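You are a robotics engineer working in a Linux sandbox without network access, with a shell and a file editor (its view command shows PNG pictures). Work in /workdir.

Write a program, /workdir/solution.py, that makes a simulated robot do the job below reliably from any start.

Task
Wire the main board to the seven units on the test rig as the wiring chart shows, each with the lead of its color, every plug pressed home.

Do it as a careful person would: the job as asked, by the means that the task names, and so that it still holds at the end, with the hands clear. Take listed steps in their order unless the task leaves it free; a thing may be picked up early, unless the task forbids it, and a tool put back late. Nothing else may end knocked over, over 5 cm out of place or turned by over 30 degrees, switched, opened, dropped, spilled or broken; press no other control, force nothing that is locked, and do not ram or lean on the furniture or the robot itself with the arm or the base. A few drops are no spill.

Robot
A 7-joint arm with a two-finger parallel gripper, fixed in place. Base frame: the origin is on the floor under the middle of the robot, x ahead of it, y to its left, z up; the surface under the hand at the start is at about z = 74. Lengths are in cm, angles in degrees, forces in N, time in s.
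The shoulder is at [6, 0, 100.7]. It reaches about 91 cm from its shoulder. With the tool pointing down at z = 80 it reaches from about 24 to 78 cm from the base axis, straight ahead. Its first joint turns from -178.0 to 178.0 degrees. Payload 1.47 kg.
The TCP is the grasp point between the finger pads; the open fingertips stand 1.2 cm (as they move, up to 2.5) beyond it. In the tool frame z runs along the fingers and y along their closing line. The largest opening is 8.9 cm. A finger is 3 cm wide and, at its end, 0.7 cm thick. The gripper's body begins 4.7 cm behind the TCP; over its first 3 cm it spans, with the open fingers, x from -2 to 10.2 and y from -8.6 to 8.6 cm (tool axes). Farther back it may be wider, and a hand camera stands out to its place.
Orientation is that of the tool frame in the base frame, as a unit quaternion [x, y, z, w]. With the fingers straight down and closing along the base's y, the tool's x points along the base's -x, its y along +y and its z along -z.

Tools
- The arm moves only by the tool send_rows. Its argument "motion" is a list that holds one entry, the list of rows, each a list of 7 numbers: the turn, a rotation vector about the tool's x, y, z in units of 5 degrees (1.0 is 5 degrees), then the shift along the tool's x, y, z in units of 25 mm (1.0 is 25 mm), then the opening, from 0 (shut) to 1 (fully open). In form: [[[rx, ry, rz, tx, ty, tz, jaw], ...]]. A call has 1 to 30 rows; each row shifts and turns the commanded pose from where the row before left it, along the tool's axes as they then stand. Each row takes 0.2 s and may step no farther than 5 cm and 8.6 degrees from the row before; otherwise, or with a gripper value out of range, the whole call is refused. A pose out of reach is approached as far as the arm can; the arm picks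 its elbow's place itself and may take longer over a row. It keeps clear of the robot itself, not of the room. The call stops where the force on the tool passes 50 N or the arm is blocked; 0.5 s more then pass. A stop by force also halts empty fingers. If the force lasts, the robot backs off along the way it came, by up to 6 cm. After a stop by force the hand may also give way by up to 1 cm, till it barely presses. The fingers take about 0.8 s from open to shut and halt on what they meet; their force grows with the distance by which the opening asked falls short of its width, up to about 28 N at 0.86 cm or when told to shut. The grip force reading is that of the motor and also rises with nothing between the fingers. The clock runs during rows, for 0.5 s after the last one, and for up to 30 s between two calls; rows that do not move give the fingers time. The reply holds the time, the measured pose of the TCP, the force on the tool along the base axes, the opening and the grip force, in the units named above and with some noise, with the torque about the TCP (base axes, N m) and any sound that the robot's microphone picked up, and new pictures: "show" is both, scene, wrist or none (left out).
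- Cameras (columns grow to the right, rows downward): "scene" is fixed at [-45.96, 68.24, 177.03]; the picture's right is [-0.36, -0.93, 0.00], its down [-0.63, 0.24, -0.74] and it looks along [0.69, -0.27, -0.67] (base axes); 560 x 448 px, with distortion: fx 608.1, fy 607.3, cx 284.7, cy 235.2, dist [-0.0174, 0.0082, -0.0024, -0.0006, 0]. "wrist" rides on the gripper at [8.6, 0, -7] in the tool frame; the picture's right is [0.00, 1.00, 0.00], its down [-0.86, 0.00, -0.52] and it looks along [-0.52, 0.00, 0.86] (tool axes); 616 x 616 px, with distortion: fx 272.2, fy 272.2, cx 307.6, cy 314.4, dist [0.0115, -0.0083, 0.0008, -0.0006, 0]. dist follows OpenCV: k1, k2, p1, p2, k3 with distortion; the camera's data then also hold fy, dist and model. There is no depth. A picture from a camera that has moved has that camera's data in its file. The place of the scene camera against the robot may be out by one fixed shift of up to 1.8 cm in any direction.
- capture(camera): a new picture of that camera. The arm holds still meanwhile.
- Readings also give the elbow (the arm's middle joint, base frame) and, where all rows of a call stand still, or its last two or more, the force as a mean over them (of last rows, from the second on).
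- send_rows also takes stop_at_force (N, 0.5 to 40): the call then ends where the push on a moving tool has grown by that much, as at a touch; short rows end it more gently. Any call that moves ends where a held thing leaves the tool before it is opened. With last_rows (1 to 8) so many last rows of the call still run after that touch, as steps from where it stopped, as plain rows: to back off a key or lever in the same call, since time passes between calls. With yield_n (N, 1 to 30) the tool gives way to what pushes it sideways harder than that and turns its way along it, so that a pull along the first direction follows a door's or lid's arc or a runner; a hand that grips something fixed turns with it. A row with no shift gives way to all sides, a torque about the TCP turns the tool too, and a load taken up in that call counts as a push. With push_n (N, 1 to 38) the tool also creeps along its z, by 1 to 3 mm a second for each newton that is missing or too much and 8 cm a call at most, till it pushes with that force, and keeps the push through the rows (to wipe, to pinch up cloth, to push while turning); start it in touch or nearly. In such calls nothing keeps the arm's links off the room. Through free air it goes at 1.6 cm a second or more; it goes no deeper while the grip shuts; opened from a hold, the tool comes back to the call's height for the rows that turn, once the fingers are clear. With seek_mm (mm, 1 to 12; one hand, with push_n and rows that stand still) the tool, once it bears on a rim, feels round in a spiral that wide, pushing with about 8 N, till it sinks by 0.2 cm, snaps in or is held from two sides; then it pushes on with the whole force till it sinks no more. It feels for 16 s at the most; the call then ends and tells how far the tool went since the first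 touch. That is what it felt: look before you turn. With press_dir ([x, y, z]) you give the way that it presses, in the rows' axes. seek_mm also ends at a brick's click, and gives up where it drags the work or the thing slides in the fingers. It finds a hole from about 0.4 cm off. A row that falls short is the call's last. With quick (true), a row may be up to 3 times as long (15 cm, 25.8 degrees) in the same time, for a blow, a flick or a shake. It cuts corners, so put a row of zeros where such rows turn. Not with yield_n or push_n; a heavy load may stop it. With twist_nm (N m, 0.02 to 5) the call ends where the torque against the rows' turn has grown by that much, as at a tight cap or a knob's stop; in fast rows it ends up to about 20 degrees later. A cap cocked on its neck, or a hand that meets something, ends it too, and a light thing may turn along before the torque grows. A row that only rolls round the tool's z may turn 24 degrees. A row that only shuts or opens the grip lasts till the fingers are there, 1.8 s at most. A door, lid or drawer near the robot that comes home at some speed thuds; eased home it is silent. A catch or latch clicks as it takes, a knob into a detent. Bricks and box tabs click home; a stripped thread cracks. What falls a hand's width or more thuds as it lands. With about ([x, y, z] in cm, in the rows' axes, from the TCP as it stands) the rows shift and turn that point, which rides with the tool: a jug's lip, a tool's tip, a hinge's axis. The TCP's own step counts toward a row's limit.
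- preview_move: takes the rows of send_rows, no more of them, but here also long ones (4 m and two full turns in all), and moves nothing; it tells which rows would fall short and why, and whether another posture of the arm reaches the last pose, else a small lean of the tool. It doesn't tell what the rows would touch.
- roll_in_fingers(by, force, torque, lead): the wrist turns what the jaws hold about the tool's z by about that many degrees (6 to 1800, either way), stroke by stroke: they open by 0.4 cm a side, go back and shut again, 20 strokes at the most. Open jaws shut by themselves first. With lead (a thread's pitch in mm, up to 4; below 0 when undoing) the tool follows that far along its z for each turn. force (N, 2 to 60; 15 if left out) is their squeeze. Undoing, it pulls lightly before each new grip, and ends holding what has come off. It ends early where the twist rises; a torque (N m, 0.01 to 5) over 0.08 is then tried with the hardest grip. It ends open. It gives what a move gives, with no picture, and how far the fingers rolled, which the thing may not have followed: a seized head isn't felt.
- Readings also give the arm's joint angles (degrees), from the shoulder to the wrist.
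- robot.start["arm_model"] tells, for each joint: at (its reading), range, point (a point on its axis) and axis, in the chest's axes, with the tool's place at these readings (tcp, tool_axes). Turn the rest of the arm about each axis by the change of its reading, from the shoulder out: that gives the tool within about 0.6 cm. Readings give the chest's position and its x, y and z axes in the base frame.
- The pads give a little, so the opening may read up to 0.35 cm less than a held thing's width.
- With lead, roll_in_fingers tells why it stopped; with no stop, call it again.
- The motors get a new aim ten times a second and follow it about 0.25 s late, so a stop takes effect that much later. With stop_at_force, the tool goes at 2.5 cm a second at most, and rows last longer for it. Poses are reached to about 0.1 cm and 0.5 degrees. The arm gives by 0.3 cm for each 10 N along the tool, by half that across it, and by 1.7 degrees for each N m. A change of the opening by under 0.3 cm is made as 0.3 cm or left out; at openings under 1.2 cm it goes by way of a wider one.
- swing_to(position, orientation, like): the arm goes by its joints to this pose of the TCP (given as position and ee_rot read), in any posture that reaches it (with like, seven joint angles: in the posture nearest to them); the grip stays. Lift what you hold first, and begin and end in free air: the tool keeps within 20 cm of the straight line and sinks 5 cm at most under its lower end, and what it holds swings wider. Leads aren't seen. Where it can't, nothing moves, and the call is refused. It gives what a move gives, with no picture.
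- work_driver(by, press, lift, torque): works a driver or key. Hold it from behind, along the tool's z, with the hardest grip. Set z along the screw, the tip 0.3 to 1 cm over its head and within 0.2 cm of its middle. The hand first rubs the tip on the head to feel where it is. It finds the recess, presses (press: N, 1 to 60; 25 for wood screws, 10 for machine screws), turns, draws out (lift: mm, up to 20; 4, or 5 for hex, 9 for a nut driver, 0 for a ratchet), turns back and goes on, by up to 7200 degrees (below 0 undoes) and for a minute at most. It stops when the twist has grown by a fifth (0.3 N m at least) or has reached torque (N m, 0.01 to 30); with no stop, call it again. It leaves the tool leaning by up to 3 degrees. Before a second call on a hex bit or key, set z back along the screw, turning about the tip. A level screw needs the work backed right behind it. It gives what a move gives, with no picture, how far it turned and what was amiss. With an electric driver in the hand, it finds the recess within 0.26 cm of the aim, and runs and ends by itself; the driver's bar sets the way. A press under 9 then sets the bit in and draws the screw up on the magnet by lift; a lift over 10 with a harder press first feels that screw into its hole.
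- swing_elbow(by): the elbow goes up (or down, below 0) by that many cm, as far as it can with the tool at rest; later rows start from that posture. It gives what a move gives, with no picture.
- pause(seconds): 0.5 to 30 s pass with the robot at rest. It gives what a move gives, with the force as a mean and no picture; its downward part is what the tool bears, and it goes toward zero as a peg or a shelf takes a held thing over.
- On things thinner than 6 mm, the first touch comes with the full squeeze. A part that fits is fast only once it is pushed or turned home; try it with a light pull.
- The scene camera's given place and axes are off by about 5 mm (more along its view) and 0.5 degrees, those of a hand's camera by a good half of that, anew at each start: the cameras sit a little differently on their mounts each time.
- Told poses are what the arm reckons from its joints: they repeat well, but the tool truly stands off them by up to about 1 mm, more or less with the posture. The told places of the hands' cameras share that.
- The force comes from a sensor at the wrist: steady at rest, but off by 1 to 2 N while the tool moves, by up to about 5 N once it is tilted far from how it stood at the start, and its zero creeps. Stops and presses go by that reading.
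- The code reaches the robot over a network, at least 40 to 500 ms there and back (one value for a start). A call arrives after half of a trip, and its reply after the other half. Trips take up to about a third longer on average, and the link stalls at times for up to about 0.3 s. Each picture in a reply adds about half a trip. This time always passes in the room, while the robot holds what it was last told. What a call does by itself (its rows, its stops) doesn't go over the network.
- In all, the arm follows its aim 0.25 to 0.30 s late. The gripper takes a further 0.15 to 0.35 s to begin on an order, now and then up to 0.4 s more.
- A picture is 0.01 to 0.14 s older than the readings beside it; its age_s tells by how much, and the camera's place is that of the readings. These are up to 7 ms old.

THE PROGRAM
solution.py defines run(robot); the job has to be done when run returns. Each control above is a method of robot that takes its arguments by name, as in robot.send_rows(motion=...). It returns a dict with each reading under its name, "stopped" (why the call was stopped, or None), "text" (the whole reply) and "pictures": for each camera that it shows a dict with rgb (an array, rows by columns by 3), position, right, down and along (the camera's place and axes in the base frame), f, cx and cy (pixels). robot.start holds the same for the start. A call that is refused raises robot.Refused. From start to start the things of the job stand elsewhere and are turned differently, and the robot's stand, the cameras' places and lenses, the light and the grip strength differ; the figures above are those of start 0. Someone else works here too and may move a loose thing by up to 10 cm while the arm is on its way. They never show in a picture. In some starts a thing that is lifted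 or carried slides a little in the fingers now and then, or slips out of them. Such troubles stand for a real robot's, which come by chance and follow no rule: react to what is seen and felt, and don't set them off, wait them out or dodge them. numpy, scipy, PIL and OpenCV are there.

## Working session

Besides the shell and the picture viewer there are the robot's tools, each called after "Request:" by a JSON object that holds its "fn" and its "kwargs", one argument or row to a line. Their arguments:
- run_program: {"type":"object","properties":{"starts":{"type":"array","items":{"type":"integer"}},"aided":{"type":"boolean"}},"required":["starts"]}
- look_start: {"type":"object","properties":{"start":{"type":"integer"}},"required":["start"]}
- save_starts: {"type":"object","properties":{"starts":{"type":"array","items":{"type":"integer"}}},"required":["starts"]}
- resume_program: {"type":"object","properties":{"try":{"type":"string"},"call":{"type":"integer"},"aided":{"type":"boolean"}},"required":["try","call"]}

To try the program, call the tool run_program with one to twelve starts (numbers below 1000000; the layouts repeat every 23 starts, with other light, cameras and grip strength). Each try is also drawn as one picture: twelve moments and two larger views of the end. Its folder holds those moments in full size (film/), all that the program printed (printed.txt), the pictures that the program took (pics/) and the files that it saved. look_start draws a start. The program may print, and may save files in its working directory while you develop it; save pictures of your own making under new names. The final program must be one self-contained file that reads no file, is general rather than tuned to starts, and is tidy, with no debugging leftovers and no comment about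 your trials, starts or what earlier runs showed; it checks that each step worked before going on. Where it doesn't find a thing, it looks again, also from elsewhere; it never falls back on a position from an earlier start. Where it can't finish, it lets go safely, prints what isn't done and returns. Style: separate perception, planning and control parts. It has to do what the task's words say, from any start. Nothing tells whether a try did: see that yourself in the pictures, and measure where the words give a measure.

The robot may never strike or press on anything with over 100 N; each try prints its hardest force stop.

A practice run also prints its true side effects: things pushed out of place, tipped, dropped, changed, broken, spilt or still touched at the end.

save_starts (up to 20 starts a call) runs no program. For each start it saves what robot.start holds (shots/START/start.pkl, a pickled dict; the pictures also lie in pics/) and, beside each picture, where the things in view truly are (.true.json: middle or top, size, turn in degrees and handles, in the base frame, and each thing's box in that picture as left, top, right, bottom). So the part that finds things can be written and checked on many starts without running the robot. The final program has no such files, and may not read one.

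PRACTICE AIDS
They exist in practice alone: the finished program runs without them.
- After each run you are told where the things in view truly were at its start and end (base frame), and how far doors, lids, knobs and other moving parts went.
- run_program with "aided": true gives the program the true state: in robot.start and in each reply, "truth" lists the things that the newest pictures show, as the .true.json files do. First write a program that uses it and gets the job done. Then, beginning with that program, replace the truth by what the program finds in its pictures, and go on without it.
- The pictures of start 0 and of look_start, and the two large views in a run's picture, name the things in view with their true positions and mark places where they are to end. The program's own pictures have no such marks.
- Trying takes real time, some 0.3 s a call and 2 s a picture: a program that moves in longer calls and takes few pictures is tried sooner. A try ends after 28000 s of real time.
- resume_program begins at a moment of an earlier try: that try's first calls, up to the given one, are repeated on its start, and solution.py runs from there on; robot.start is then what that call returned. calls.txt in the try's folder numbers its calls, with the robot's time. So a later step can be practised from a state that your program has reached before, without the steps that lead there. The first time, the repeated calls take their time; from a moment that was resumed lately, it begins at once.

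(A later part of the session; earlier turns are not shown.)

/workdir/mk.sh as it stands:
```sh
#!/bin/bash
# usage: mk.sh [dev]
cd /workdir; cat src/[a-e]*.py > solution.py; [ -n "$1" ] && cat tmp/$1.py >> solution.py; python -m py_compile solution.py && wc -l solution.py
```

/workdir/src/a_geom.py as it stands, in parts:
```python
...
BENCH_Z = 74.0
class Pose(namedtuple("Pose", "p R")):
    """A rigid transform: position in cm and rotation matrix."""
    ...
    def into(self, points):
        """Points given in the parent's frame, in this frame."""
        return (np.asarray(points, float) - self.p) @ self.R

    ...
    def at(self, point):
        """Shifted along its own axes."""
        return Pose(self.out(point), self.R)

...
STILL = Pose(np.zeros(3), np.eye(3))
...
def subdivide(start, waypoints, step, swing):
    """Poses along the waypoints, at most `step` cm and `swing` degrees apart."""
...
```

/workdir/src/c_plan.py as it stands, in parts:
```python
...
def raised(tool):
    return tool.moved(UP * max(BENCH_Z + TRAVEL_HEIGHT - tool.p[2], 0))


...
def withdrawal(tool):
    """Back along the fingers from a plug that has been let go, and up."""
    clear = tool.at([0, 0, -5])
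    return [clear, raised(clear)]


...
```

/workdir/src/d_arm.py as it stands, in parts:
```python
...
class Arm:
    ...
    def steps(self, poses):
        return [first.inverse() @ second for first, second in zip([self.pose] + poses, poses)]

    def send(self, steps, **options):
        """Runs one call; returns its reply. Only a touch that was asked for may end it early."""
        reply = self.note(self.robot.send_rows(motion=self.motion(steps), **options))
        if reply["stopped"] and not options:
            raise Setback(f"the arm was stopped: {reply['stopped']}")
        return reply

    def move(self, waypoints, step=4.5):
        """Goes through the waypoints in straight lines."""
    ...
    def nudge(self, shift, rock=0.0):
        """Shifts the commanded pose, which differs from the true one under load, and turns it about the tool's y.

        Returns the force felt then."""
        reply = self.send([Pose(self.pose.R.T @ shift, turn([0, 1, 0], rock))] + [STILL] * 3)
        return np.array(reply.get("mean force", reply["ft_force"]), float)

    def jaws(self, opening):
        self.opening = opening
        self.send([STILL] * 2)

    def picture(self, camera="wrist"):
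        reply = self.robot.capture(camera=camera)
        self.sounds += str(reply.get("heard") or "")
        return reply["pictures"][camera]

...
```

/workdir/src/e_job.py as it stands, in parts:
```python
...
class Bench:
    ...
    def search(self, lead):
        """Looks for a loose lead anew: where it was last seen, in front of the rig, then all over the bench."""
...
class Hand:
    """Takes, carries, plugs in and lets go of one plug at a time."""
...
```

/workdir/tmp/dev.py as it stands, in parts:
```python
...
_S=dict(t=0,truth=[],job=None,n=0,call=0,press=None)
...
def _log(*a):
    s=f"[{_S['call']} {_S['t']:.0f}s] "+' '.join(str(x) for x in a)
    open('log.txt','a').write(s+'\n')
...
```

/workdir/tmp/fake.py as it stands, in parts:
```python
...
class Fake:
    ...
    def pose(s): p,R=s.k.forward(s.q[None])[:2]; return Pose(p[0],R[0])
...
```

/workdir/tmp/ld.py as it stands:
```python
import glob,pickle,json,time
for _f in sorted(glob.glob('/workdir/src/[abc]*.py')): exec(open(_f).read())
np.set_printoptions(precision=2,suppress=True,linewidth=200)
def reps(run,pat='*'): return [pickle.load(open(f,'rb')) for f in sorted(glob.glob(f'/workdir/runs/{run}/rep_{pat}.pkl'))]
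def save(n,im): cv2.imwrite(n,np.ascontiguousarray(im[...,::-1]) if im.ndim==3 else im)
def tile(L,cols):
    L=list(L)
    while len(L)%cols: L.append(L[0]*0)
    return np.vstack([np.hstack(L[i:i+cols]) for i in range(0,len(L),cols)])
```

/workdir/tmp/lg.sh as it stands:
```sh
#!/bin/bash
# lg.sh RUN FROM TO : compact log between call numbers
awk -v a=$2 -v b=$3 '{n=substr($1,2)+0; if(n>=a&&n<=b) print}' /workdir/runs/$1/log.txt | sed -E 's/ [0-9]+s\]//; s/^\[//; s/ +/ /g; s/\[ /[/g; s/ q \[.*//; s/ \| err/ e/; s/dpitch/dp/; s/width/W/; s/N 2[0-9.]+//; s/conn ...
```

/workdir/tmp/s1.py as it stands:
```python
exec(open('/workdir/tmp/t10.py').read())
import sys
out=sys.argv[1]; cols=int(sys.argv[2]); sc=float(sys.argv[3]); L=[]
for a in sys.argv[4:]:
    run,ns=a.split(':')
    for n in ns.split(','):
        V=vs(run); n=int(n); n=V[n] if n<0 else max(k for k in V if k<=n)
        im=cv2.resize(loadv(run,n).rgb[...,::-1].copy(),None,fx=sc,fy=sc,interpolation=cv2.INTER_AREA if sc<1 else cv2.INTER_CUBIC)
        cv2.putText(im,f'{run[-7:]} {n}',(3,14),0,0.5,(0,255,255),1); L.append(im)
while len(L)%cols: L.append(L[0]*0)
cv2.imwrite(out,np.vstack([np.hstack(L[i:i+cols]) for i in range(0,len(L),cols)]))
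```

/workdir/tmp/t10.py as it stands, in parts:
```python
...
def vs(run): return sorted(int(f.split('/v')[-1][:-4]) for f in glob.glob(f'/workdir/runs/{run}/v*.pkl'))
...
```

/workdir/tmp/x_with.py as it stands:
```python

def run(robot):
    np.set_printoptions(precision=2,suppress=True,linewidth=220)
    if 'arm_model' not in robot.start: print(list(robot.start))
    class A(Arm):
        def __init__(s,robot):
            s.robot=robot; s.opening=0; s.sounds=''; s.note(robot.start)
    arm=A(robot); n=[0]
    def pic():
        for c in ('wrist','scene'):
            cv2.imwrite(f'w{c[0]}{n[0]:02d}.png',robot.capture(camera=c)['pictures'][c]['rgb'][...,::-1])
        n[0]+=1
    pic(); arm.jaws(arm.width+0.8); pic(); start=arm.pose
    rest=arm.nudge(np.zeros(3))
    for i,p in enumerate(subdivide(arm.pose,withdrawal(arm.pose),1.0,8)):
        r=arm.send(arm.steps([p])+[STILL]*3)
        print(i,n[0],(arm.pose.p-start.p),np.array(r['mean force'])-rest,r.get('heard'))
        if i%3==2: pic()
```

View /workdir/tmp/a.png

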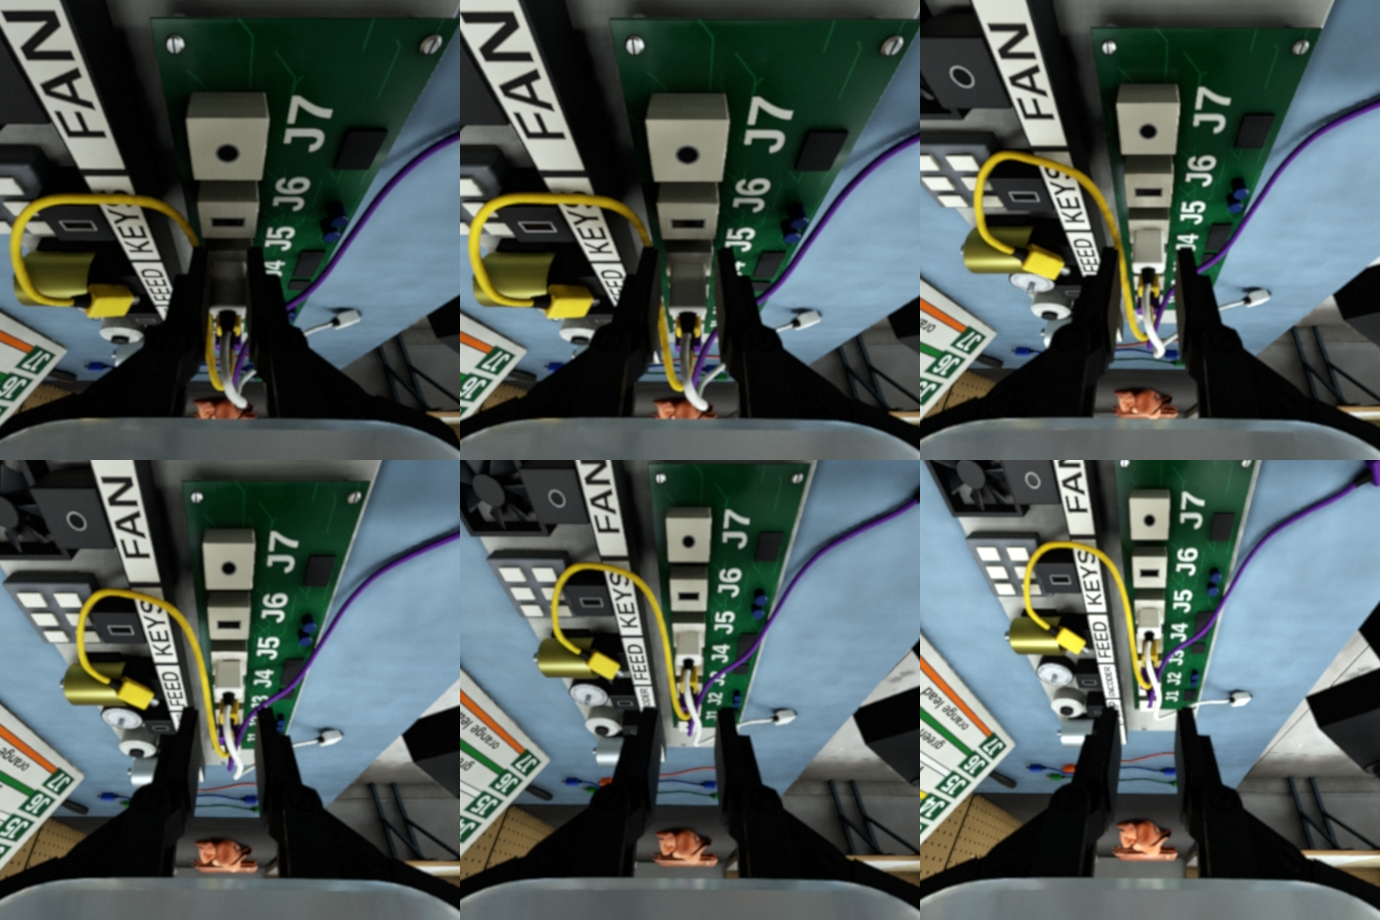

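```bash
cd /workdir; cat tmp/dev.py > tmp/x_with.py; cat >> tmp/x_with.py <<'EOF'

class _Done(Exception): pass
def _let_go(self):
    arm=self.arm; rig=self.bench.rig
    def pic(): arm.picture(); cv2.imwrite(f"s{_S['call']:03d}.png",arm.picture('scene')['rgb'][...,::-1])
    arm.jaws(arm.width+0.8); self.grip,self.trail=None,[]
    start=arm.pose; n=len(self.bench.seated)
    if n<=2: return arm.move(withdrawal(arm.pose), step=3.0)
    rest=arm.nudge(np.zeros(3)); arm.picture()
    for way in (withdrawal(start),[start.at([0,0,-18]),raised(start.at([0,0,-18]))]):
        out=[]; hooked=False
        poses=subdivide(arm.pose,way,1.0,8)
        for i,p in enumerate(poses):
            if p.p[2]>BENCH_Z+23: break
            r=arm.send(arm.steps([p])+[STILL]*3); F=np.array(r['mean force'])-rest
            out.append(f"{p.p[2]-74:.0f}:{np.linalg.norm(F):.1f}")
            if np.linalg.norm(F)>0.9: _log('   pull',F@rig.R,'tool',F@arm.pose.R); pic()
            if np.linalg.norm(F)>2.5: hooked=True; break
        _log('  withdraw',' '.join(out))
        if not hooked: break
        arm.move(poses[:i][::-1][:-3] or [start])
    arm.move([way[-1]])
    if n>=5: arm.picture(); raise _Done
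Hand.let_go=_let_go
_run=run
def run(robot):
    try: _run(robot)
    except _Done: pass
EOF
./mk.sh x_with
```

```text
1872 solution.py
```

Request:
{"fn": "run_program", "kwargs": {
  "starts": [0,8,1],
  "aided": true
}}

```text
start 0: the program ran to its end; ended at 472 s after 295 calls; force stops 0; side effects: none; picture: runs/017_start0/film.png
truly, at the start (base frame, cm): red lead middle [69.5, 5.9, 74.5]; red plug middle [56.2, 0.6, 74.7], turned -69.0 degrees; red plug middle [82.9, 10.9, 74.7], turned -70.0 degrees; blue lead middle [30.5, 61.0, 74.8]; blue plug middle [19.9, 51.4, 74.7], turned -48.0 degrees; blue plug middle [41.2, 70.5, 74.7], turned -48.0 degrees; white lead middle [29.2, 43.5, 74.3]; white plug middle [19.3, 33.2, 74.6], turned -44.0 degrees; white plug middle [39.3, 53.6, 74.6], turned -44.0 degrees; yellow lead middle [78.6, 9.6, 74.3]; yellow plug middle [68.1, -0.2, 74.7], turned -47.0 degrees; yellow plug middle [89.1, 19.3, 74.7], turned -47.0 degrees; purple lead middle [75.2, -2.2, 74.3]; purple plug middle [64.6, -11.8, 74.6], turned -48.0 degrees; purple plug middle [85.8, 7.3, 74.6], turned -48.0 degrees; orange lead middle [29.3, 52.8, 74.3]
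truly, at the end (base frame, cm): red lead middle [70.2, 2.0, 74.3]; red plug middle [56.3, 0.4, 74.7], turned -96.0 degrees; red plug middle [82.3, 8.8, 74.7], turned -45.0 degrees; blue lead middle [30.5, 61.0, 74.8]; blue plug middle [19.9, 51.4, 74.7], turned -48.0 degrees; blue plug middle [41.2, 70.5, 74.7], turned -48.0 degrees; white lead middle [46.1, 26.8, 80.7]; white plug middle [34.3, 25.5, 75.0], turned -63.0 degrees; white plug middle [54.6, 22.7, 79.0], turned -135.0 degrees; yellow lead middle [58.1, 26.5, 84.2]; yellow plug middle [52.1, 25.3, 79.0], turned 45.0 degrees; yellow plug middle [57.0, 30.1, 78.6], turned 45.0 degrees; purple lead middle [56.3, 25.3, 84.1]; purple plug middle [61.5, 25.6, 78.7], turned 45.0 degrees; purple plug middle [49.5, 27.8, 79.0], turned 46.0 degrees; orange lead middle [29.3, 52.8, 74.3]
seated 5 time 471.3

start 8: the program ran to its end; ended at 439 s after 294 calls; force stops 0; side effects: none; picture: runs/017_start8/film.png
truly, at the start (base frame, cm): red lead middle [52.5, -52.5, 74.3]; red plug middle [38.1, -52.5, 74.7], turned -91.0 degrees; red plug middle [66.8, -52.8, 74.7], turned -91.0 degrees; blue lead middle [55.5, 20.6, 74.3]; blue plug middle [41.2, 21.5, 74.7], turned -94.0 degrees; blue plug middle [69.8, 19.6, 74.7], turned -94.0 degrees; white lead middle [53.9, 6.7, 74.3]; white plug middle [39.9, 3.9, 74.6], turned -79.0 degrees; white plug middle [68.0, 9.4, 74.6], turned -79.0 degrees; yellow lead middle [60.5, -46.8, 74.3]; yellow plug middle [46.1, -46.2, 74.7], turned -93.0 degrees; yellow plug middle [74.7, -47.6, 74.7], turned -93.0 degrees; purple lead middle [53.0, -58.5, 74.3]; purple plug middle [38.7, -57.2, 74.6], turned -95.0 degrees; purple plug middle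 [67.2, -59.9, 74.6], turned -95.0 degrees; orange lead middle [58.9, 12.8, 74.3]
truly, at the end (base frame, cm): red lead middle [52.5, -52.5, 74.3]; red plug middle [38.1, -52.5, 74.7], turned -91.0 degrees; red plug middle [66.8, -52.8, 74.7], turned -91.0 degrees; blue lead middle [55.5, 20.6, 74.3]; blue plug middle [41.2, 21.5, 74.7], turned -94.0 degrees; blue plug middle [69.8, 19.6, 74.7], turned -94.0 degrees; white lead middle [51.0, -14.2, 81.2]; white plug middle [41.3, -8.6, 75.1], turned -98.0 degrees; white plug middle [54.7, -22.6, 79.0], turned -180.0 degrees; yellow lead middle [59.4, -22.6, 83.7]; yellow plug middle [54.7, -19.0, 79.0], turned 0.0 degrees; yellow plug middle [61.6, -19.0, 78.6], turned 1.0 degrees; purple lead middle [57.5, -21.8, 84.0]; purple plug middle [61.6, -25.4, 78.6], turned 1.0 degrees; purple plug middle [54.6, -15.4, 79.0], turned 1.0 degrees; orange lead middle [58.9, 12.8, 74.3]
seated 5 time 438.9

start 1: the program ran to its end; ended at 475 s after 293 calls; force stops 0; side effects: none; picture: runs/017_start1/film.png
truly, at the start (base frame, cm): red lead middle [49.6, -47.3, 74.3]; red plug middle [35.3, -48.5, 74.7], turned -86.0 degrees; red plug middle [63.9, -46.3, 74.7], turned -86.0 degrees; blue lead middle [51.1, 23.2, 74.3]; blue plug middle [36.9, 24.9, 74.7], turned -97.0 degrees; blue plug middle [65.3, 21.4, 74.7], turned -97.0 degrees; white lead middle [45.7, 14.4, 74.3]; white plug middle [31.4, 15.2, 74.6], turned -94.0 degrees; white plug middle [60.0, 13.3, 74.6], turned -94.0 degrees; yellow lead middle [46.0, -41.7, 74.3]; yellow plug middle [31.7, -42.0, 74.7], turned -89.0 degrees; yellow plug middle [60.3, -41.6, 74.7], turned -89.0 degrees; purple lead middle [50.9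, -55.7, 74.3]; purple plug middle [36.7, -54.6, 74.6], turned -95.0 degrees; purple plug middle [65.2, -57.1, 74.6], turned -95.0 degrees; orange lead middle [42.2, 20.7, 74.3]
truly, at the end (base frame, cm): red lead middle [49.6, -47.3, 74.3]; red plug middle [35.3, -48.5, 74.7], turned -86.0 degrees; red plug middle [63.9, -46.3, 74.7], turned -86.0 degrees; blue lead middle [51.1, 23.2, 74.3]; blue plug middle [36.9, 24.9, 74.7], turned -97.0 degrees; blue plug middle [65.3, 21.4, 74.7], turned -97.0 degrees; white lead middle [41.1, -9.2, 81.2]; white plug middle [31.5, -3.1, 75.1], turned -100.0 degrees; white plug middle [44.7, -17.6, 79.0], turned -180.0 degrees; yellow lead middle [49.9, -17.2, 83.8]; yellow plug middle [44.7, -14.0, 79.0], turned 0.0 degrees; yellow plug middle [51.6, -14.0, 78.6], turned 1.0 degrees; purple lead middle [47.4, -16.8, 83.3]; purple plug middle [51.6, -20.4, 78.7], turned 1.0 degrees; purple plug middle [44.6, -10.4, 79.0], turned 1.0 degrees; orange lead middle [42.2, 20.7, 74.3]
seated 5 time 474.8
```

```bash
cd /workdir; for s in 0 8 1; do echo start $s; grep "withdraw\|pull\|carried\|heard" runs/017_start$s/log.txt | cut -c1-200; done
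```

```text
start 0
[34 71s]   carried side 180 w 1.8 | err [0.02 0.01 0.06] dpitch -1
[67 126s]   carried side -90 w 1.2 | err [-0.08  0.06  0.11] dpitch -2
[103 193s]   carried side 180 w 1.39 | err [ 0.01 -0.06  0.09] dpitch 0
[125 238s]   carried side 0 w 1.39 | err [0.03 0.02 0.06] dpitch -4
[159 290s]   withdraw 8:0.2 9:0.6 10:0.2 11:0.3 12:0.3 13:0.5 14:0.3 15:0.3 15:0.5 16:0.2 17:0.2 18:0.4 19:0.5 20:0.3 21:0.5 22:0.4
[177 322s]   carried side -90 w 1.39 | err [-0.01  0.03  0.09] dpitch -4
[211 376s]   withdraw 8:0.1 8:0.1 9:0.3 10:0.4 11:0.5 12:0.3 13:0.4 14:0.4 15:0.4 16:0.4 17:0.2 18:0.5 19:0.4 20:0.2 21:0.5 22:0.5
[230 418s]   carried side 0 w 1.8 | err [ 0.06 -0.01  0.01] dpitch -1
[264 470s]   withdraw 8:0.2 9:0.2 10:0.1 11:0.3 12:0.2 13:0.2 14:0.5 15:0.4 16:0.2 17:0.4 17:0.4 18:0.3 19:0.3 20:0.3 21:0.3 22:0.4
start 8
[36 68s]   carried side 180 w 1.8 | err [ 0.08 -0.11 -0.03] dpitch -1
[67 116s]   carried side -90 w 1.2 | err [ 0.06  0.01 -0.12] dpitch 0
[103 179s]   carried side 180 w 1.44 | err [ 0.16 -0.11  0.12] dpitch 0
[126 221s]   carried side 0 w 1.4 | err [ 0.01  0.05 -0.12] dpitch -1
[160 271s]   withdraw 8:0.2 9:0.3 10:0.3 11:0.3 12:0.4 13:0.4 13:0.4 14:0.3 15:0.4 16:0.3 17:0.3 18:0.2 19:0.2 20:0.4 21:0.2 22:0.2
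[176 295s]   carried side -90 w 1.44 | err [-0.07 -0.02 -0.09] dpitch -1
[214 351s]   withdraw 7:0.3 8:0.5 9:0.6 9:0.7 10:0.7 11:0.6 12:0.6 13:0.6 14:0.6 15:0.6 16:0.6 17:0.6 17:0.7 18:0.6 19:0.6 20:0.7 21:0.8 22:0.7
[232 390s]   carried side 0 w 1.8 | err [ 0.08  0.01 -0.07] dpitch -1
[265 438s]   withdraw 8:0.3 9:0.4 10:0.4 11:0.3 11:0.3 12:0.4 13:0.3 14:0.4 15:0.4 16:0.3 17:0.2 18:0.4 19:0.4 20:0.3 21:0.4 22:0.2
start 1
[35 71s]   carried side 180 w 1.8 | err [-0.05 -0.04  0.07] dpitch -1
[63 118s]   carried side -90 w 1.2 | err [ 0.05  0.01 -0.01] dpitch -2
[95 180s]   carried side 180 w 1.41 | err [ 0.07 -0.03  0.01] dpitch 0
[119 232s]   carried side 0 w 1.41 | err [-0.01  0.06 -0.  ] dpitch -1
[153 287s]   withdraw 8:0.2 8:0.3 9:0.3 10:0.3 11:0.4 12:0.3 13:0.5 14:0.3 14:0.4 15:0.2 16:0.3 17:0.2 18:0.4 19:0.2 20:0.3 21:0.1 22:0.3
[169 313s]   carried side -90 w 1.41 | err [-0.12 -0.07  0.04] dpitch -4
[198 359s]    pull [-0.05 -0.05 -1.02] tool [0.5  0.05 0.89]
[204 366s]    pull [ 0.13 -0.05 -0.98] tool [ 0.48 -0.13  0.86]
[210 373s]   withdraw 7:0.5 8:0.6 9:0.7 9:0.9 10:0.9 11:0.8 12:0.7 13:0.7 14:0.8 15:1.0 16:0.9 17:0.7 18:0.9 18:1.0 19:0.8 20:0.8 21:0.7 22:0.8
[229 421s]   carried side 0 w 1.8 | err [-0.04 -0.   -0.06] dpitch -1
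[263 474s]   withdraw 8:0.4 9:0.5 9:0.6 10:0.6 11:0.6 12:0.6 13:0.4 14:0.6 15:0.4 16:0.4 16:0.6 17:0.6 18:0.6 19:0.6 20:0.5 21:0.5 22:0.3
```

```bash
cd /workdir; cat tmp/t35.py; python tmp/t35.py 015_start{2,3,4,5,6,7,9,10,11} 017_start{0,1,8} | cut -c1-420
```

```text
exec(open('/workdir/tmp/ld.py').read())
import sys
def hist(run):
    last={}; out=[]
    for n in sorted(int(f.split('/v')[-1][:-4]) for f in glob.glob(f'/workdir/runs/{run}/v*.pkl')):
        d=pickle.load(open(f'/workdir/runs/{run}/v{n:03d}.pkl','rb'))
        if not d['rig']: continue
        rig=Pose(*d['rig'])
        for t in d['truth'] or []:
            if t['name'].endswith('plug'):
                p=rig.into(t['centre']); k=np.argmin(np.linalg.norm(SOCKETS+1.2*UP-p,axis=1))
                if np.linalg.norm(SOCKETS[k]+1.2*UP-p)<0.8:
                    s=(t['centre'][2],t['tilt'])
                    if last.get(k)!=s: out.append(f"{n}:{t['name'][:3]}{'JU'[k//7]} {s[0]}/{s[1]}"); last[k]=s
    print(run,' '.join(out))
for r in sys.argv[1:]: hist(r)
015_start2 49:purJ 79.0/5 59:purJ 79.0/3 77:purU 78.6/2 95:purJ 79.0/2 113:yelJ 79.0/1 113:purJ 79.1/4 155:yelU 78.6/2 155:yelJ 79.0/3 155:purJ 79.0/3 199:whiJ 79.0/1 238:whiU 78.6/3 272:redJ 79.0/4 304:redU 78.6/3 304:redJ 79.0/3 403:bluJ 79.0/2 436:bluU 78.6/2 436:bluJ 79.0/3 436:whiJ 79.1/4 436:whiU 78.8/7
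015_start3 57:whiJ 79.0/1 86:whiU 78.6/3 86:whiJ 79.0/0 143:whiU 78.6/2 143:yelJ 79.0/2 176:whiU 78.6/1 176:whiJ 79.0/1 176:yelU 78.7/1 474:redJ 79.0/3 508:redU 78.6/3 543:bluJ 79.0/3 556:bluJ 79.0/2 578:redJ 79.0/2 578:bluU 78.6/3 578:bluJ 79.0/4
015_start4 50:yelJ 79.0/0 81:yelU 78.6/2 124:purJ 79.0/4 158:purJ 79.0/3 178:purU 78.6/1 178:purJ 79.0/2 212:whiJ 79.0/3 225:purJ 79.0/1 279:whiU 78.6/2 279:whiJ 79.0/2 353:whiU 78.6/1 367:whiJ 79.0/1 367:purJ 79.0/2 418:redJ 79.0/3 452:redU 78.6/4 488:redU 78.6/3 488:bluJ 79.0/3 520:whiJ 79.0/3 523:bluJ 79.0/2 543:bluU 78.6/1 543:bluJ 79.0/3
015_start5 55:purJ 79.0/2 86:purU 78.7/5 86:purJ 79.0/1 144:yelJ 79.0/2 156:purU 78.7/4 179:yelU 78.6/3 236:whiJ 79.0/3 246:whiJ 79.0/2 289:whiU 78.6/4 335:redJ 79.0/3 335:whiU 78.6/3 369:redU 78.6/2 408:whiJ 79.0/1 438:yelJ 79.0/1 438:purU 78.7/5 475:bluJ 79.0/4 475:purU 78.7/4 490:whiU 78.6/2 490:whiJ 79.0/3 490:purU 78.7/5 504:whiJ 79.1/3 517:bluJ 79.0/3 534:whiJ 79.1/2 538:bluJ 79.0/2 557:redJ 79.0/2 557:bluU 78.
015_start6 50:whiJ 79.0/2 78:whiU 78.6/3 78:whiJ 79.0/1 133:whiU 78.6/2 133:yelJ 79.0/3 143:yelJ 79.0/2 164:yelU 78.6/2 329:purJ 79.0/3 362:whiJ 79.1/5 362:yelU 78.6/1 362:purJ 79.0/2 362:purU 78.7/2 396:redJ 79.0/3 431:redU 78.6/3 467:bluJ 79.0/3 480:bluJ 79.0/2 499:bluU 78.6/0 499:bluJ 79.0/3 543:yelJ 79.0/1
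015_start7 52:purJ 79.0/1 81:purU 78.7/5 81:purJ 79.0/0 136:yelJ 79.0/1 136:purJ 79.0/1 167:yelJ 79.0/2 167:yelU 78.6/3 203:whiJ 79.0/0 203:purU 78.7/4 203:purJ 79.0/3 231:whiU 78.6/0 337:whiJ 79.0/1 345:purJ 79.0/2 351:purJ 79.0/3 361:purJ 79.1/3 471:redJ 79.0/1 522:redU 78.6/3 555:bluJ 79.0/0 632:bluU 78.6/3 632:bluJ 79.0/3
015_start9 56:purJ 79.0/2 92:purU 78.6/1 92:purJ 79.0/0 149:yelJ 79.0/1 149:purJ 79.0/1 180:yelJ 79.0/0 180:yelU 78.6/2 276:whiJ 79.0/0 305:whiU 78.6/3 339:whiU 78.6/2 448:redJ 79.0/2 462:redJ 79.0/1 483:redU 78.6/3 522:bluJ 79.0/1 535:whiJ 79.0/1 556:redU 78.6/2 556:redJ 79.0/2 556:bluU 78.6/1 556:bluJ 79.0/0 592:whiJ 79.0/0 599:whiJ 79.0/1
015_start10 57:yelJ 79.0/3 67:yelJ 79.0/2 89:yelU 78.6/3 89:yelJ 79.0/3 123:purJ 79.0/4 143:purJ 79.0/3 162:purU 78.7/5 162:purJ 79.0/2 215:whiJ 79.0/0 227:purJ 79.0/1 268:whiU 78.6/3 424:purJ 79.1/3 457:whiU 78.6/2 477:whiU 78.6/1 477:purU 78.7/4 556:yelJ 79.0/1 578:whiJ 79.0/1 656:purJ 79.1/4 710:redJ 79.0/3 720:whiJ 79.0/0 724:redJ 79.0/1 724:whiJ 79.0/1 745:redU 78.6/2 777:bluJ 79.0/1 784:whiJ 79.0/2 787:whiJ 79.
015_start11 54:purJ 79.0/1 87:purU 78.7/5 87:purJ 79.0/0 141:yelJ 79.0/3 141:purJ 79.0/1 151:yelJ 79.0/2 174:yelU 78.6/2 226:whiJ 79.0/4 226:yelJ 79.0/1 226:purU 78.7/4 239:whiJ 79.0/3 340:whiU 78.6/1 340:whiJ 79.0/2 484:redJ 79.0/1 497:redJ 79.0/2 519:redU 78.6/3 560:redJ 79.0/1 560:bluJ 79.0/1 567:whiJ 79.0/3 570:bluJ 79.0/0 570:whiJ 79.0/2 591:bluU 78.6/2 591:bluJ 79.0/1 633:purU 78.7/5
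017_start0 55:purJ 79.0/2 88:purU 78.7/4 88:purJ 79.0/1 143:yelJ 79.0/1 143:purJ 79.0/2 195:yelU 78.6/4 248:whiJ 79.0/3 248:yelU 78.6/3 248:purU 78.7/3 266:purU 78.7/4
017_start1 53:purJ 79.0/4 82:purU 78.7/4 82:purJ 79.0/2 136:yelJ 79.0/2 136:purJ 79.0/3 157:purJ 79.0/2 188:yelU 78.6/2 188:purJ 79.0/3 199:yelJ 79.0/1 246:whiJ 79.0/2 246:purU 78.7/2
017_start8 56:purJ 79.0/4 67:purJ 79.0/3 89:purU 78.6/3 144:yelJ 79.0/1 144:purJ 79.0/2 196:yelU 78.6/4 196:purJ 79.0/3 232:yelU 78.6/3 232:purJ 79.0/2 249:whiJ 79.0/1 249:purU 78.7/1 249:purJ 79.0/3 267:purU 78.6/2 267:purJ 79.0/2
```

```bash
cd /workdir; cat > tmp/t40.py <<'EOF'
exec(open('/workdir/tmp/t10.py').read())
import sys,re
# tail positions after lay-outs
for run in sys.argv[1:]:
    L=[l for l in open(f'runs/{run}/log.txt') if l.startswith('[')]; V=vs(run)
    for i,l in enumerate(L):
        m=re.search(r'\[(\d+) .*== lay_down (\w+)',l)
        if not m: continue
        prev=[x for x in L[:i] if '== connect' in x][-1]
        if 'board' not in prev: continue
        n=int(m[1]); c=m[2]; out=[]
        for k in [k for k in V if k>n][:4]:
            d=pickle.load(open(f'runs/{run}/v{k:03d}.pkl','rb')); rig=Pose(*d['rig'])
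            P=[rig.into(t['centre']).round(0) for t in d['truth'] or [] if t['name']==c+' plug']
            if len(P)==2: out=P
        print(run,n,c,*out)
EOF
python tmp/t40.py 015_start{0,1,2,3,4,5,6,7,8,9,10,11} 017_start{0,1,8}; grep -h "inspect" runs/015_start*/log.txt | grep -v NONE | awk '{print}' | sed -E 's/.*inspect +([a-z]+) +\[ *([-0-9.]+) +([-0-9.]+) +([-0-9.]+) *\].*/\1 \2 \3 \4/' | awk '$2>-24&&$2<24{print int($3)}' | sort -n | uniq -c | tr '\n' ';'
```

```text
015_start0 98 yellow [ 15. -12.   1.] [-13. -14.   1.]
015_start0 420 green
015_start0 584 orange
015_start1 92 yellow [ 15. -12.   1.] [-13. -14.   1.]
015_start1 837 yellow [-12. -14.   1.] [ 10. -14.   1.]
015_start1 881 yellow [ 10. -13.   1.] [-12. -14.   1.]
015_start1 963 green
015_start3 96 yellow [ 15. -12.   1.] [-13. -14.   1.]
015_start3 186 green
015_start3 294 purple [-16. -25. -73.] [ 10. -37. -73.]
015_start4 293 green
015_start5 96 yellow [ 16. -13.   1.] [-13. -14.   1.]
015_start6 88 yellow [ 15. -11.   1.] [-13. -14.   1.]
015_start6 178 green
015_start6 280 purple [ 12. -21.   1.] [-13. -14.   1.]
015_start7 93 yellow [ 13. -14.   1.] [-15. -15.   1.]
015_start7 421 red [ 15. -12.   1.] [-13. -14.   1.]
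015_start8 155 yellow [ 15. -12.   0.] [-13. -14.   1.]
015_start8 683 purple [ 13. -12.   0.] [-13. -14.   1.]
015_start8 888 green
015_start8 1318 purple [ -3. -18.   1.] [-12. -14.   1.]
015_start9 104 yellow [ 15. -14.   1.] [-13. -14.   1.]
015_start9 190 white [-13. -14.   1.] [ 15. -13.   0.]
015_start9 233 white [-13. -14.   1.] [ 15. -13.   0.]
015_start9 315 green
015_start10 588 red [ 15. -11.   1.] [-13. -14.   1.]
015_start10 670 red [ 15. -11.   1.] [-13. -14.   1.]
015_start11 97 yellow [ 15. -14.   1.] [-13. -14.   1.]
015_start11 182 white [-13. -14.   1.] [ 15. -13.   0.]
015_start11 358 green
017_start0 100 yellow [ 15. -11.   1.] [-13. -14.   1.]
017_start1 92 yellow [ 15. -13.   1.] [-13. -14.   1.]
017_start8 100 yellow [ 15. -11.   1.] [-13. -14.   1.]
      1 -21;      3 -16;      3 -15;     25 -14;     37 -13;     26 -12;     19 -11;     12 -10;     18 -9;     10 -8;      2 2;      2 7;      1 8;      1 9;      1 11;      1 17;
```

```bash
cd /workdir; grep -B3 "FELT" runs/015_start*/log.txt | grep "FELT\|inspect" | sed 's/runs.015_//; s/.log.txt//' | cut -c1-170; grep -B1 "no grip\|squarely" runs/015_start*/log.txt | sed 's/runs.015_//; s/.log.txt//; s/ q \[.*//' | grep -v "^--" | cut -c1-150
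```

```text
start0-[701 1456s]   inspect red [10.5 -9.5  1.1] [ -77.   21. -178.] h 0.0 | err [ 0.01 -0.06  0.01] dpitch 0
start0:[708 1470s]   FELT [ 0.06 -0.05  0.76] [0.4, -1.1, 1.8]
start1:[321 587s]   FELT [ 0.02 -0.26  0.8 ] [0.2, -0.1, 0.2]
start1-[854 1573s]   inspect yellow [ 10.1 -13.9   0.9] [ -43.  -11. -180.] h 0.0 | err [-0.1  -0.   -0.07] dpitch 1
start1:[861 1589s]   FELT [ 0.01 -0.04  0.15] [-0.1, 0.0, 2.7]
start1:[1340 2502s]   FELT [-0.31 -0.06  0.61] [-1.2, 1.7, 4.9]
start5-[477 792s]   inspect blue [  5.4 -11.    1.1] [-88.  18. -96.] h 0.0 | err [ 0.08 -0.08  0.08] dpitch -1
start5:[484 805s]   FELT [-0.07 -0.14  0.52] [-0.9, -0.7, 1.0]
start5-[492 817s]   inspect blue [  5.4 -11.    1.1] [-86.  18.  86.] h 0.0 | err [-0.01  0.05  0.09] dpitch -1
start5:[499 832s]   FELT [ 0.   -0.02  0.87] [-1.3, -0.8, 2.1]
start7-[339 600s]   inspect orange [ -1.2 -13.4   0.6] [-81.  -0.   0.] h 0.0 
start7:[346 614s]   FELT [ 0.26 -0.18  1.63] [-2.0, 0.6, 5.3]
start7-[353 625s]   inspect orange [ -1.3 -13.5   0.6] [-81.  -0.   0.] h 0.0 
start7:[357 631s]   FELT [ 0.16 -0.04  1.56] [-1.7, 0.6, 3.5]
start7-[473 841s]   inspect red [ 9.2 -9.3  1.3] [-107.   34.   91.] h 0.0 | err [-0.09  0.13  0.04] dpitch -3
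start7:[480 856s]   FELT [0.48 0.09 0.61] [0.3, 0.1, 3.4]
start7-[557 994s]   inspect blue [  4.6 -11.6   1. ] [-86.  13. 173.] h 0.0 | err [0.   0.16 0.02] dpitch 1
start7:[564 1008s]   FELT [ 0.02 -0.02  0.78] [-1.1, -0.2, 1.8]
start7-[572 1022s]   inspect blue [  4.7 -11.6   0.9] [-86.  13.  -2.] h 0.0 | err [ 0.03 -0.1  -0.02] dpitch 1
start7:[579 1036s]   FELT [0.06 0.01 0.95] [-1.4, 0.1, 1.8]
start0-[245 452s]   inspect purple [9.9 7.3 3. ] [121.  17.  25.] h 1.7 | err [-0.06  0.04  0.03] dpitch 1
start0:[245 452s]   no grip
start0:[245 452s]   no grip
start0-[300 608s]   inspect white [-22.2  11.    1.5] [87. 34. 84.] h 0.0 | err [ 6.46  1.94 -3.1 ] dpitch 2
start0:[300 608s]   no grip
start0:[300 608s]   no grip
start0-[371 766s]   inspect white [-11.2  -9.3   1.5] [-109.   38.  180.] h 0.0 | err [-0.06 -0.09 -0.01] dpitch -4
start0:[377 792s] SETBACK grasp the fingers did not close squarely on the white plug w 2.16
start1-[222 412s]   inspect yellow [7.9 2.4 4.3] [-52.  -7. 154.] h 3.3 | err [ 0.08 -0.06 -0.02] dpitch 2
start1:[222 412s]   no grip
start1-[242 449s]   inspect yellow [  6.1 -14.    1. ] [-70.   7. -18.] h 0.0 | err [-0.02 -0.01 -0.02] dpitch -2
start1:[252 467s] SETBACK grasp the fingers did not close squarely on the yellow plug w 1.95
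start1-[730 1304s]   inspect green [-4.9 -8.   0.8] [-2.  8. -4.] h 0.0 
start1:[730 1304s]   no grip
start1:[730 1304s]   no grip
start1-[794 1438s]   inspect yellow [8.7 2.6 3. ] [174.  11.  79.] h 2.0 | err [-0.06  0.21  0.13] dpitch 5
start1:[794 1438s]   no grip
start1:[794 1438s]   no grip
start4-[133 238s]   inspect purple [ 11.5 -13.    6.1] [-80. -39.  81.] h 4.6 | err [ 0.17  3.66 -3.47] dpitch 53
start4:[133 238s]   no grip
start4:[143 255s] SETBACK grasp the fingers did not close squarely on the purple plug w 0.0
start6-[166 284s]   inspect green [-41.7  -6.4   0.6] [-101.   -0.    0.] h 0.0 
start6:[166 284s]   no grip
start8-[293 498s]   inspect purple [10.1  7.3  2.6] [122.  18.  19.] h 1.8 | err [ 0.   -0.01  0.2 ] dpitch 0
start8:[293 498s]   no grip
start8:[293 498s]   no grip
start8-[327 563s]   inspect white [ -9.9 -14.7   0.6] [-105.    5. -158.] h 0.0 | err [ 0.17 -0.1   0.01] dpitch 6
start8:[327 563s]   no grip
start8:[327 563s]   no grip
start8-[1252 2130s]   inspect purple [-3.6  8.1  2.1] [-135.   28.  100.] h 1.1 | err [-0.06  0.11  0.03] dpitch 4
start8:[1252 2130s]   no grip
start8:[1252 2130s]   no grip
start8-[1364 2344s]   inspect yellow [ -4.5 -16.3   0.6] [-113.   -7.  168.] h 0.0 | err [0.18 0.02 0.03] dpitch 7
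start8:[1370 2353s] SETBACK grasp the fingers did not close squarely on the yellow plug w 0.0
start9-[370 711s]   inspect green [-3.  -8.6  1.1] [-75.  19.  87.] h 0.0 
start9:[370 711s]   no grip
```

```bash
cd /workdir; tmp/lg.sh 015_start4 478 505; tmp/lg.sh 015_start4 586 645;  python tmp/s1.py tmp/a.png 4 0.6 015_start5:484 015_start7:346,480,564 015_start4:501,592,600,610
```

```text
479 press 1.16/0 1.02/3 0.87/5 0.68/8 0.61/11 0.56/14 0.15/10snap 0.13/16 0.11/20
479 HOME off [0.02 0.15 -0.15]
481 == other_end blue
483 REFUSED swing_to it found no way there; nothing moved [-68. -54. 47. 143. -160. -43. -77.]
483 swing [-76. -62. 46. 145. -147. -48. -92.] off 12.0 the arm was blocked; the commanded pose is now the measured one
483 > the arm was blocked; the commanded pose is now the measured one heard None F [-1.4, 0.2, -0.6] w 2.2
483 SETBACK inspect the arm was stopped: the arm was blocked; the commanded pose is now the measured one w 2.2
484 swing [18. -15. -50. 137. -146. -62. -11.] off 92.0 the arm was blocked (forearm on the robot's body); the commanded pose is now the measured one
484 > the arm was blocked (forearm on the robot's body); the commanded pose is now the measured one heard None F [-1.6, -0.2, -0.6] w 2.2
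484 SETBACK inspect the arm was stopped: the arm was blocked (forearm on the robot's body); the commanded pose is now the measured one w 2.2
501 inspect blue NONE [-20. 3. 3.]
592 inspect orange NONE [-3. -13. 1.]
601 swing [-63. 6. 17. 127. 23. -40. 20.] off 101.0 None
611 inspect orange NONE [23. -13. 1.]
627 inspect orange NONE [2. 3. 3.]
643 inspect orange NONE [20. 3. 3.]
643 == start_over orange
```

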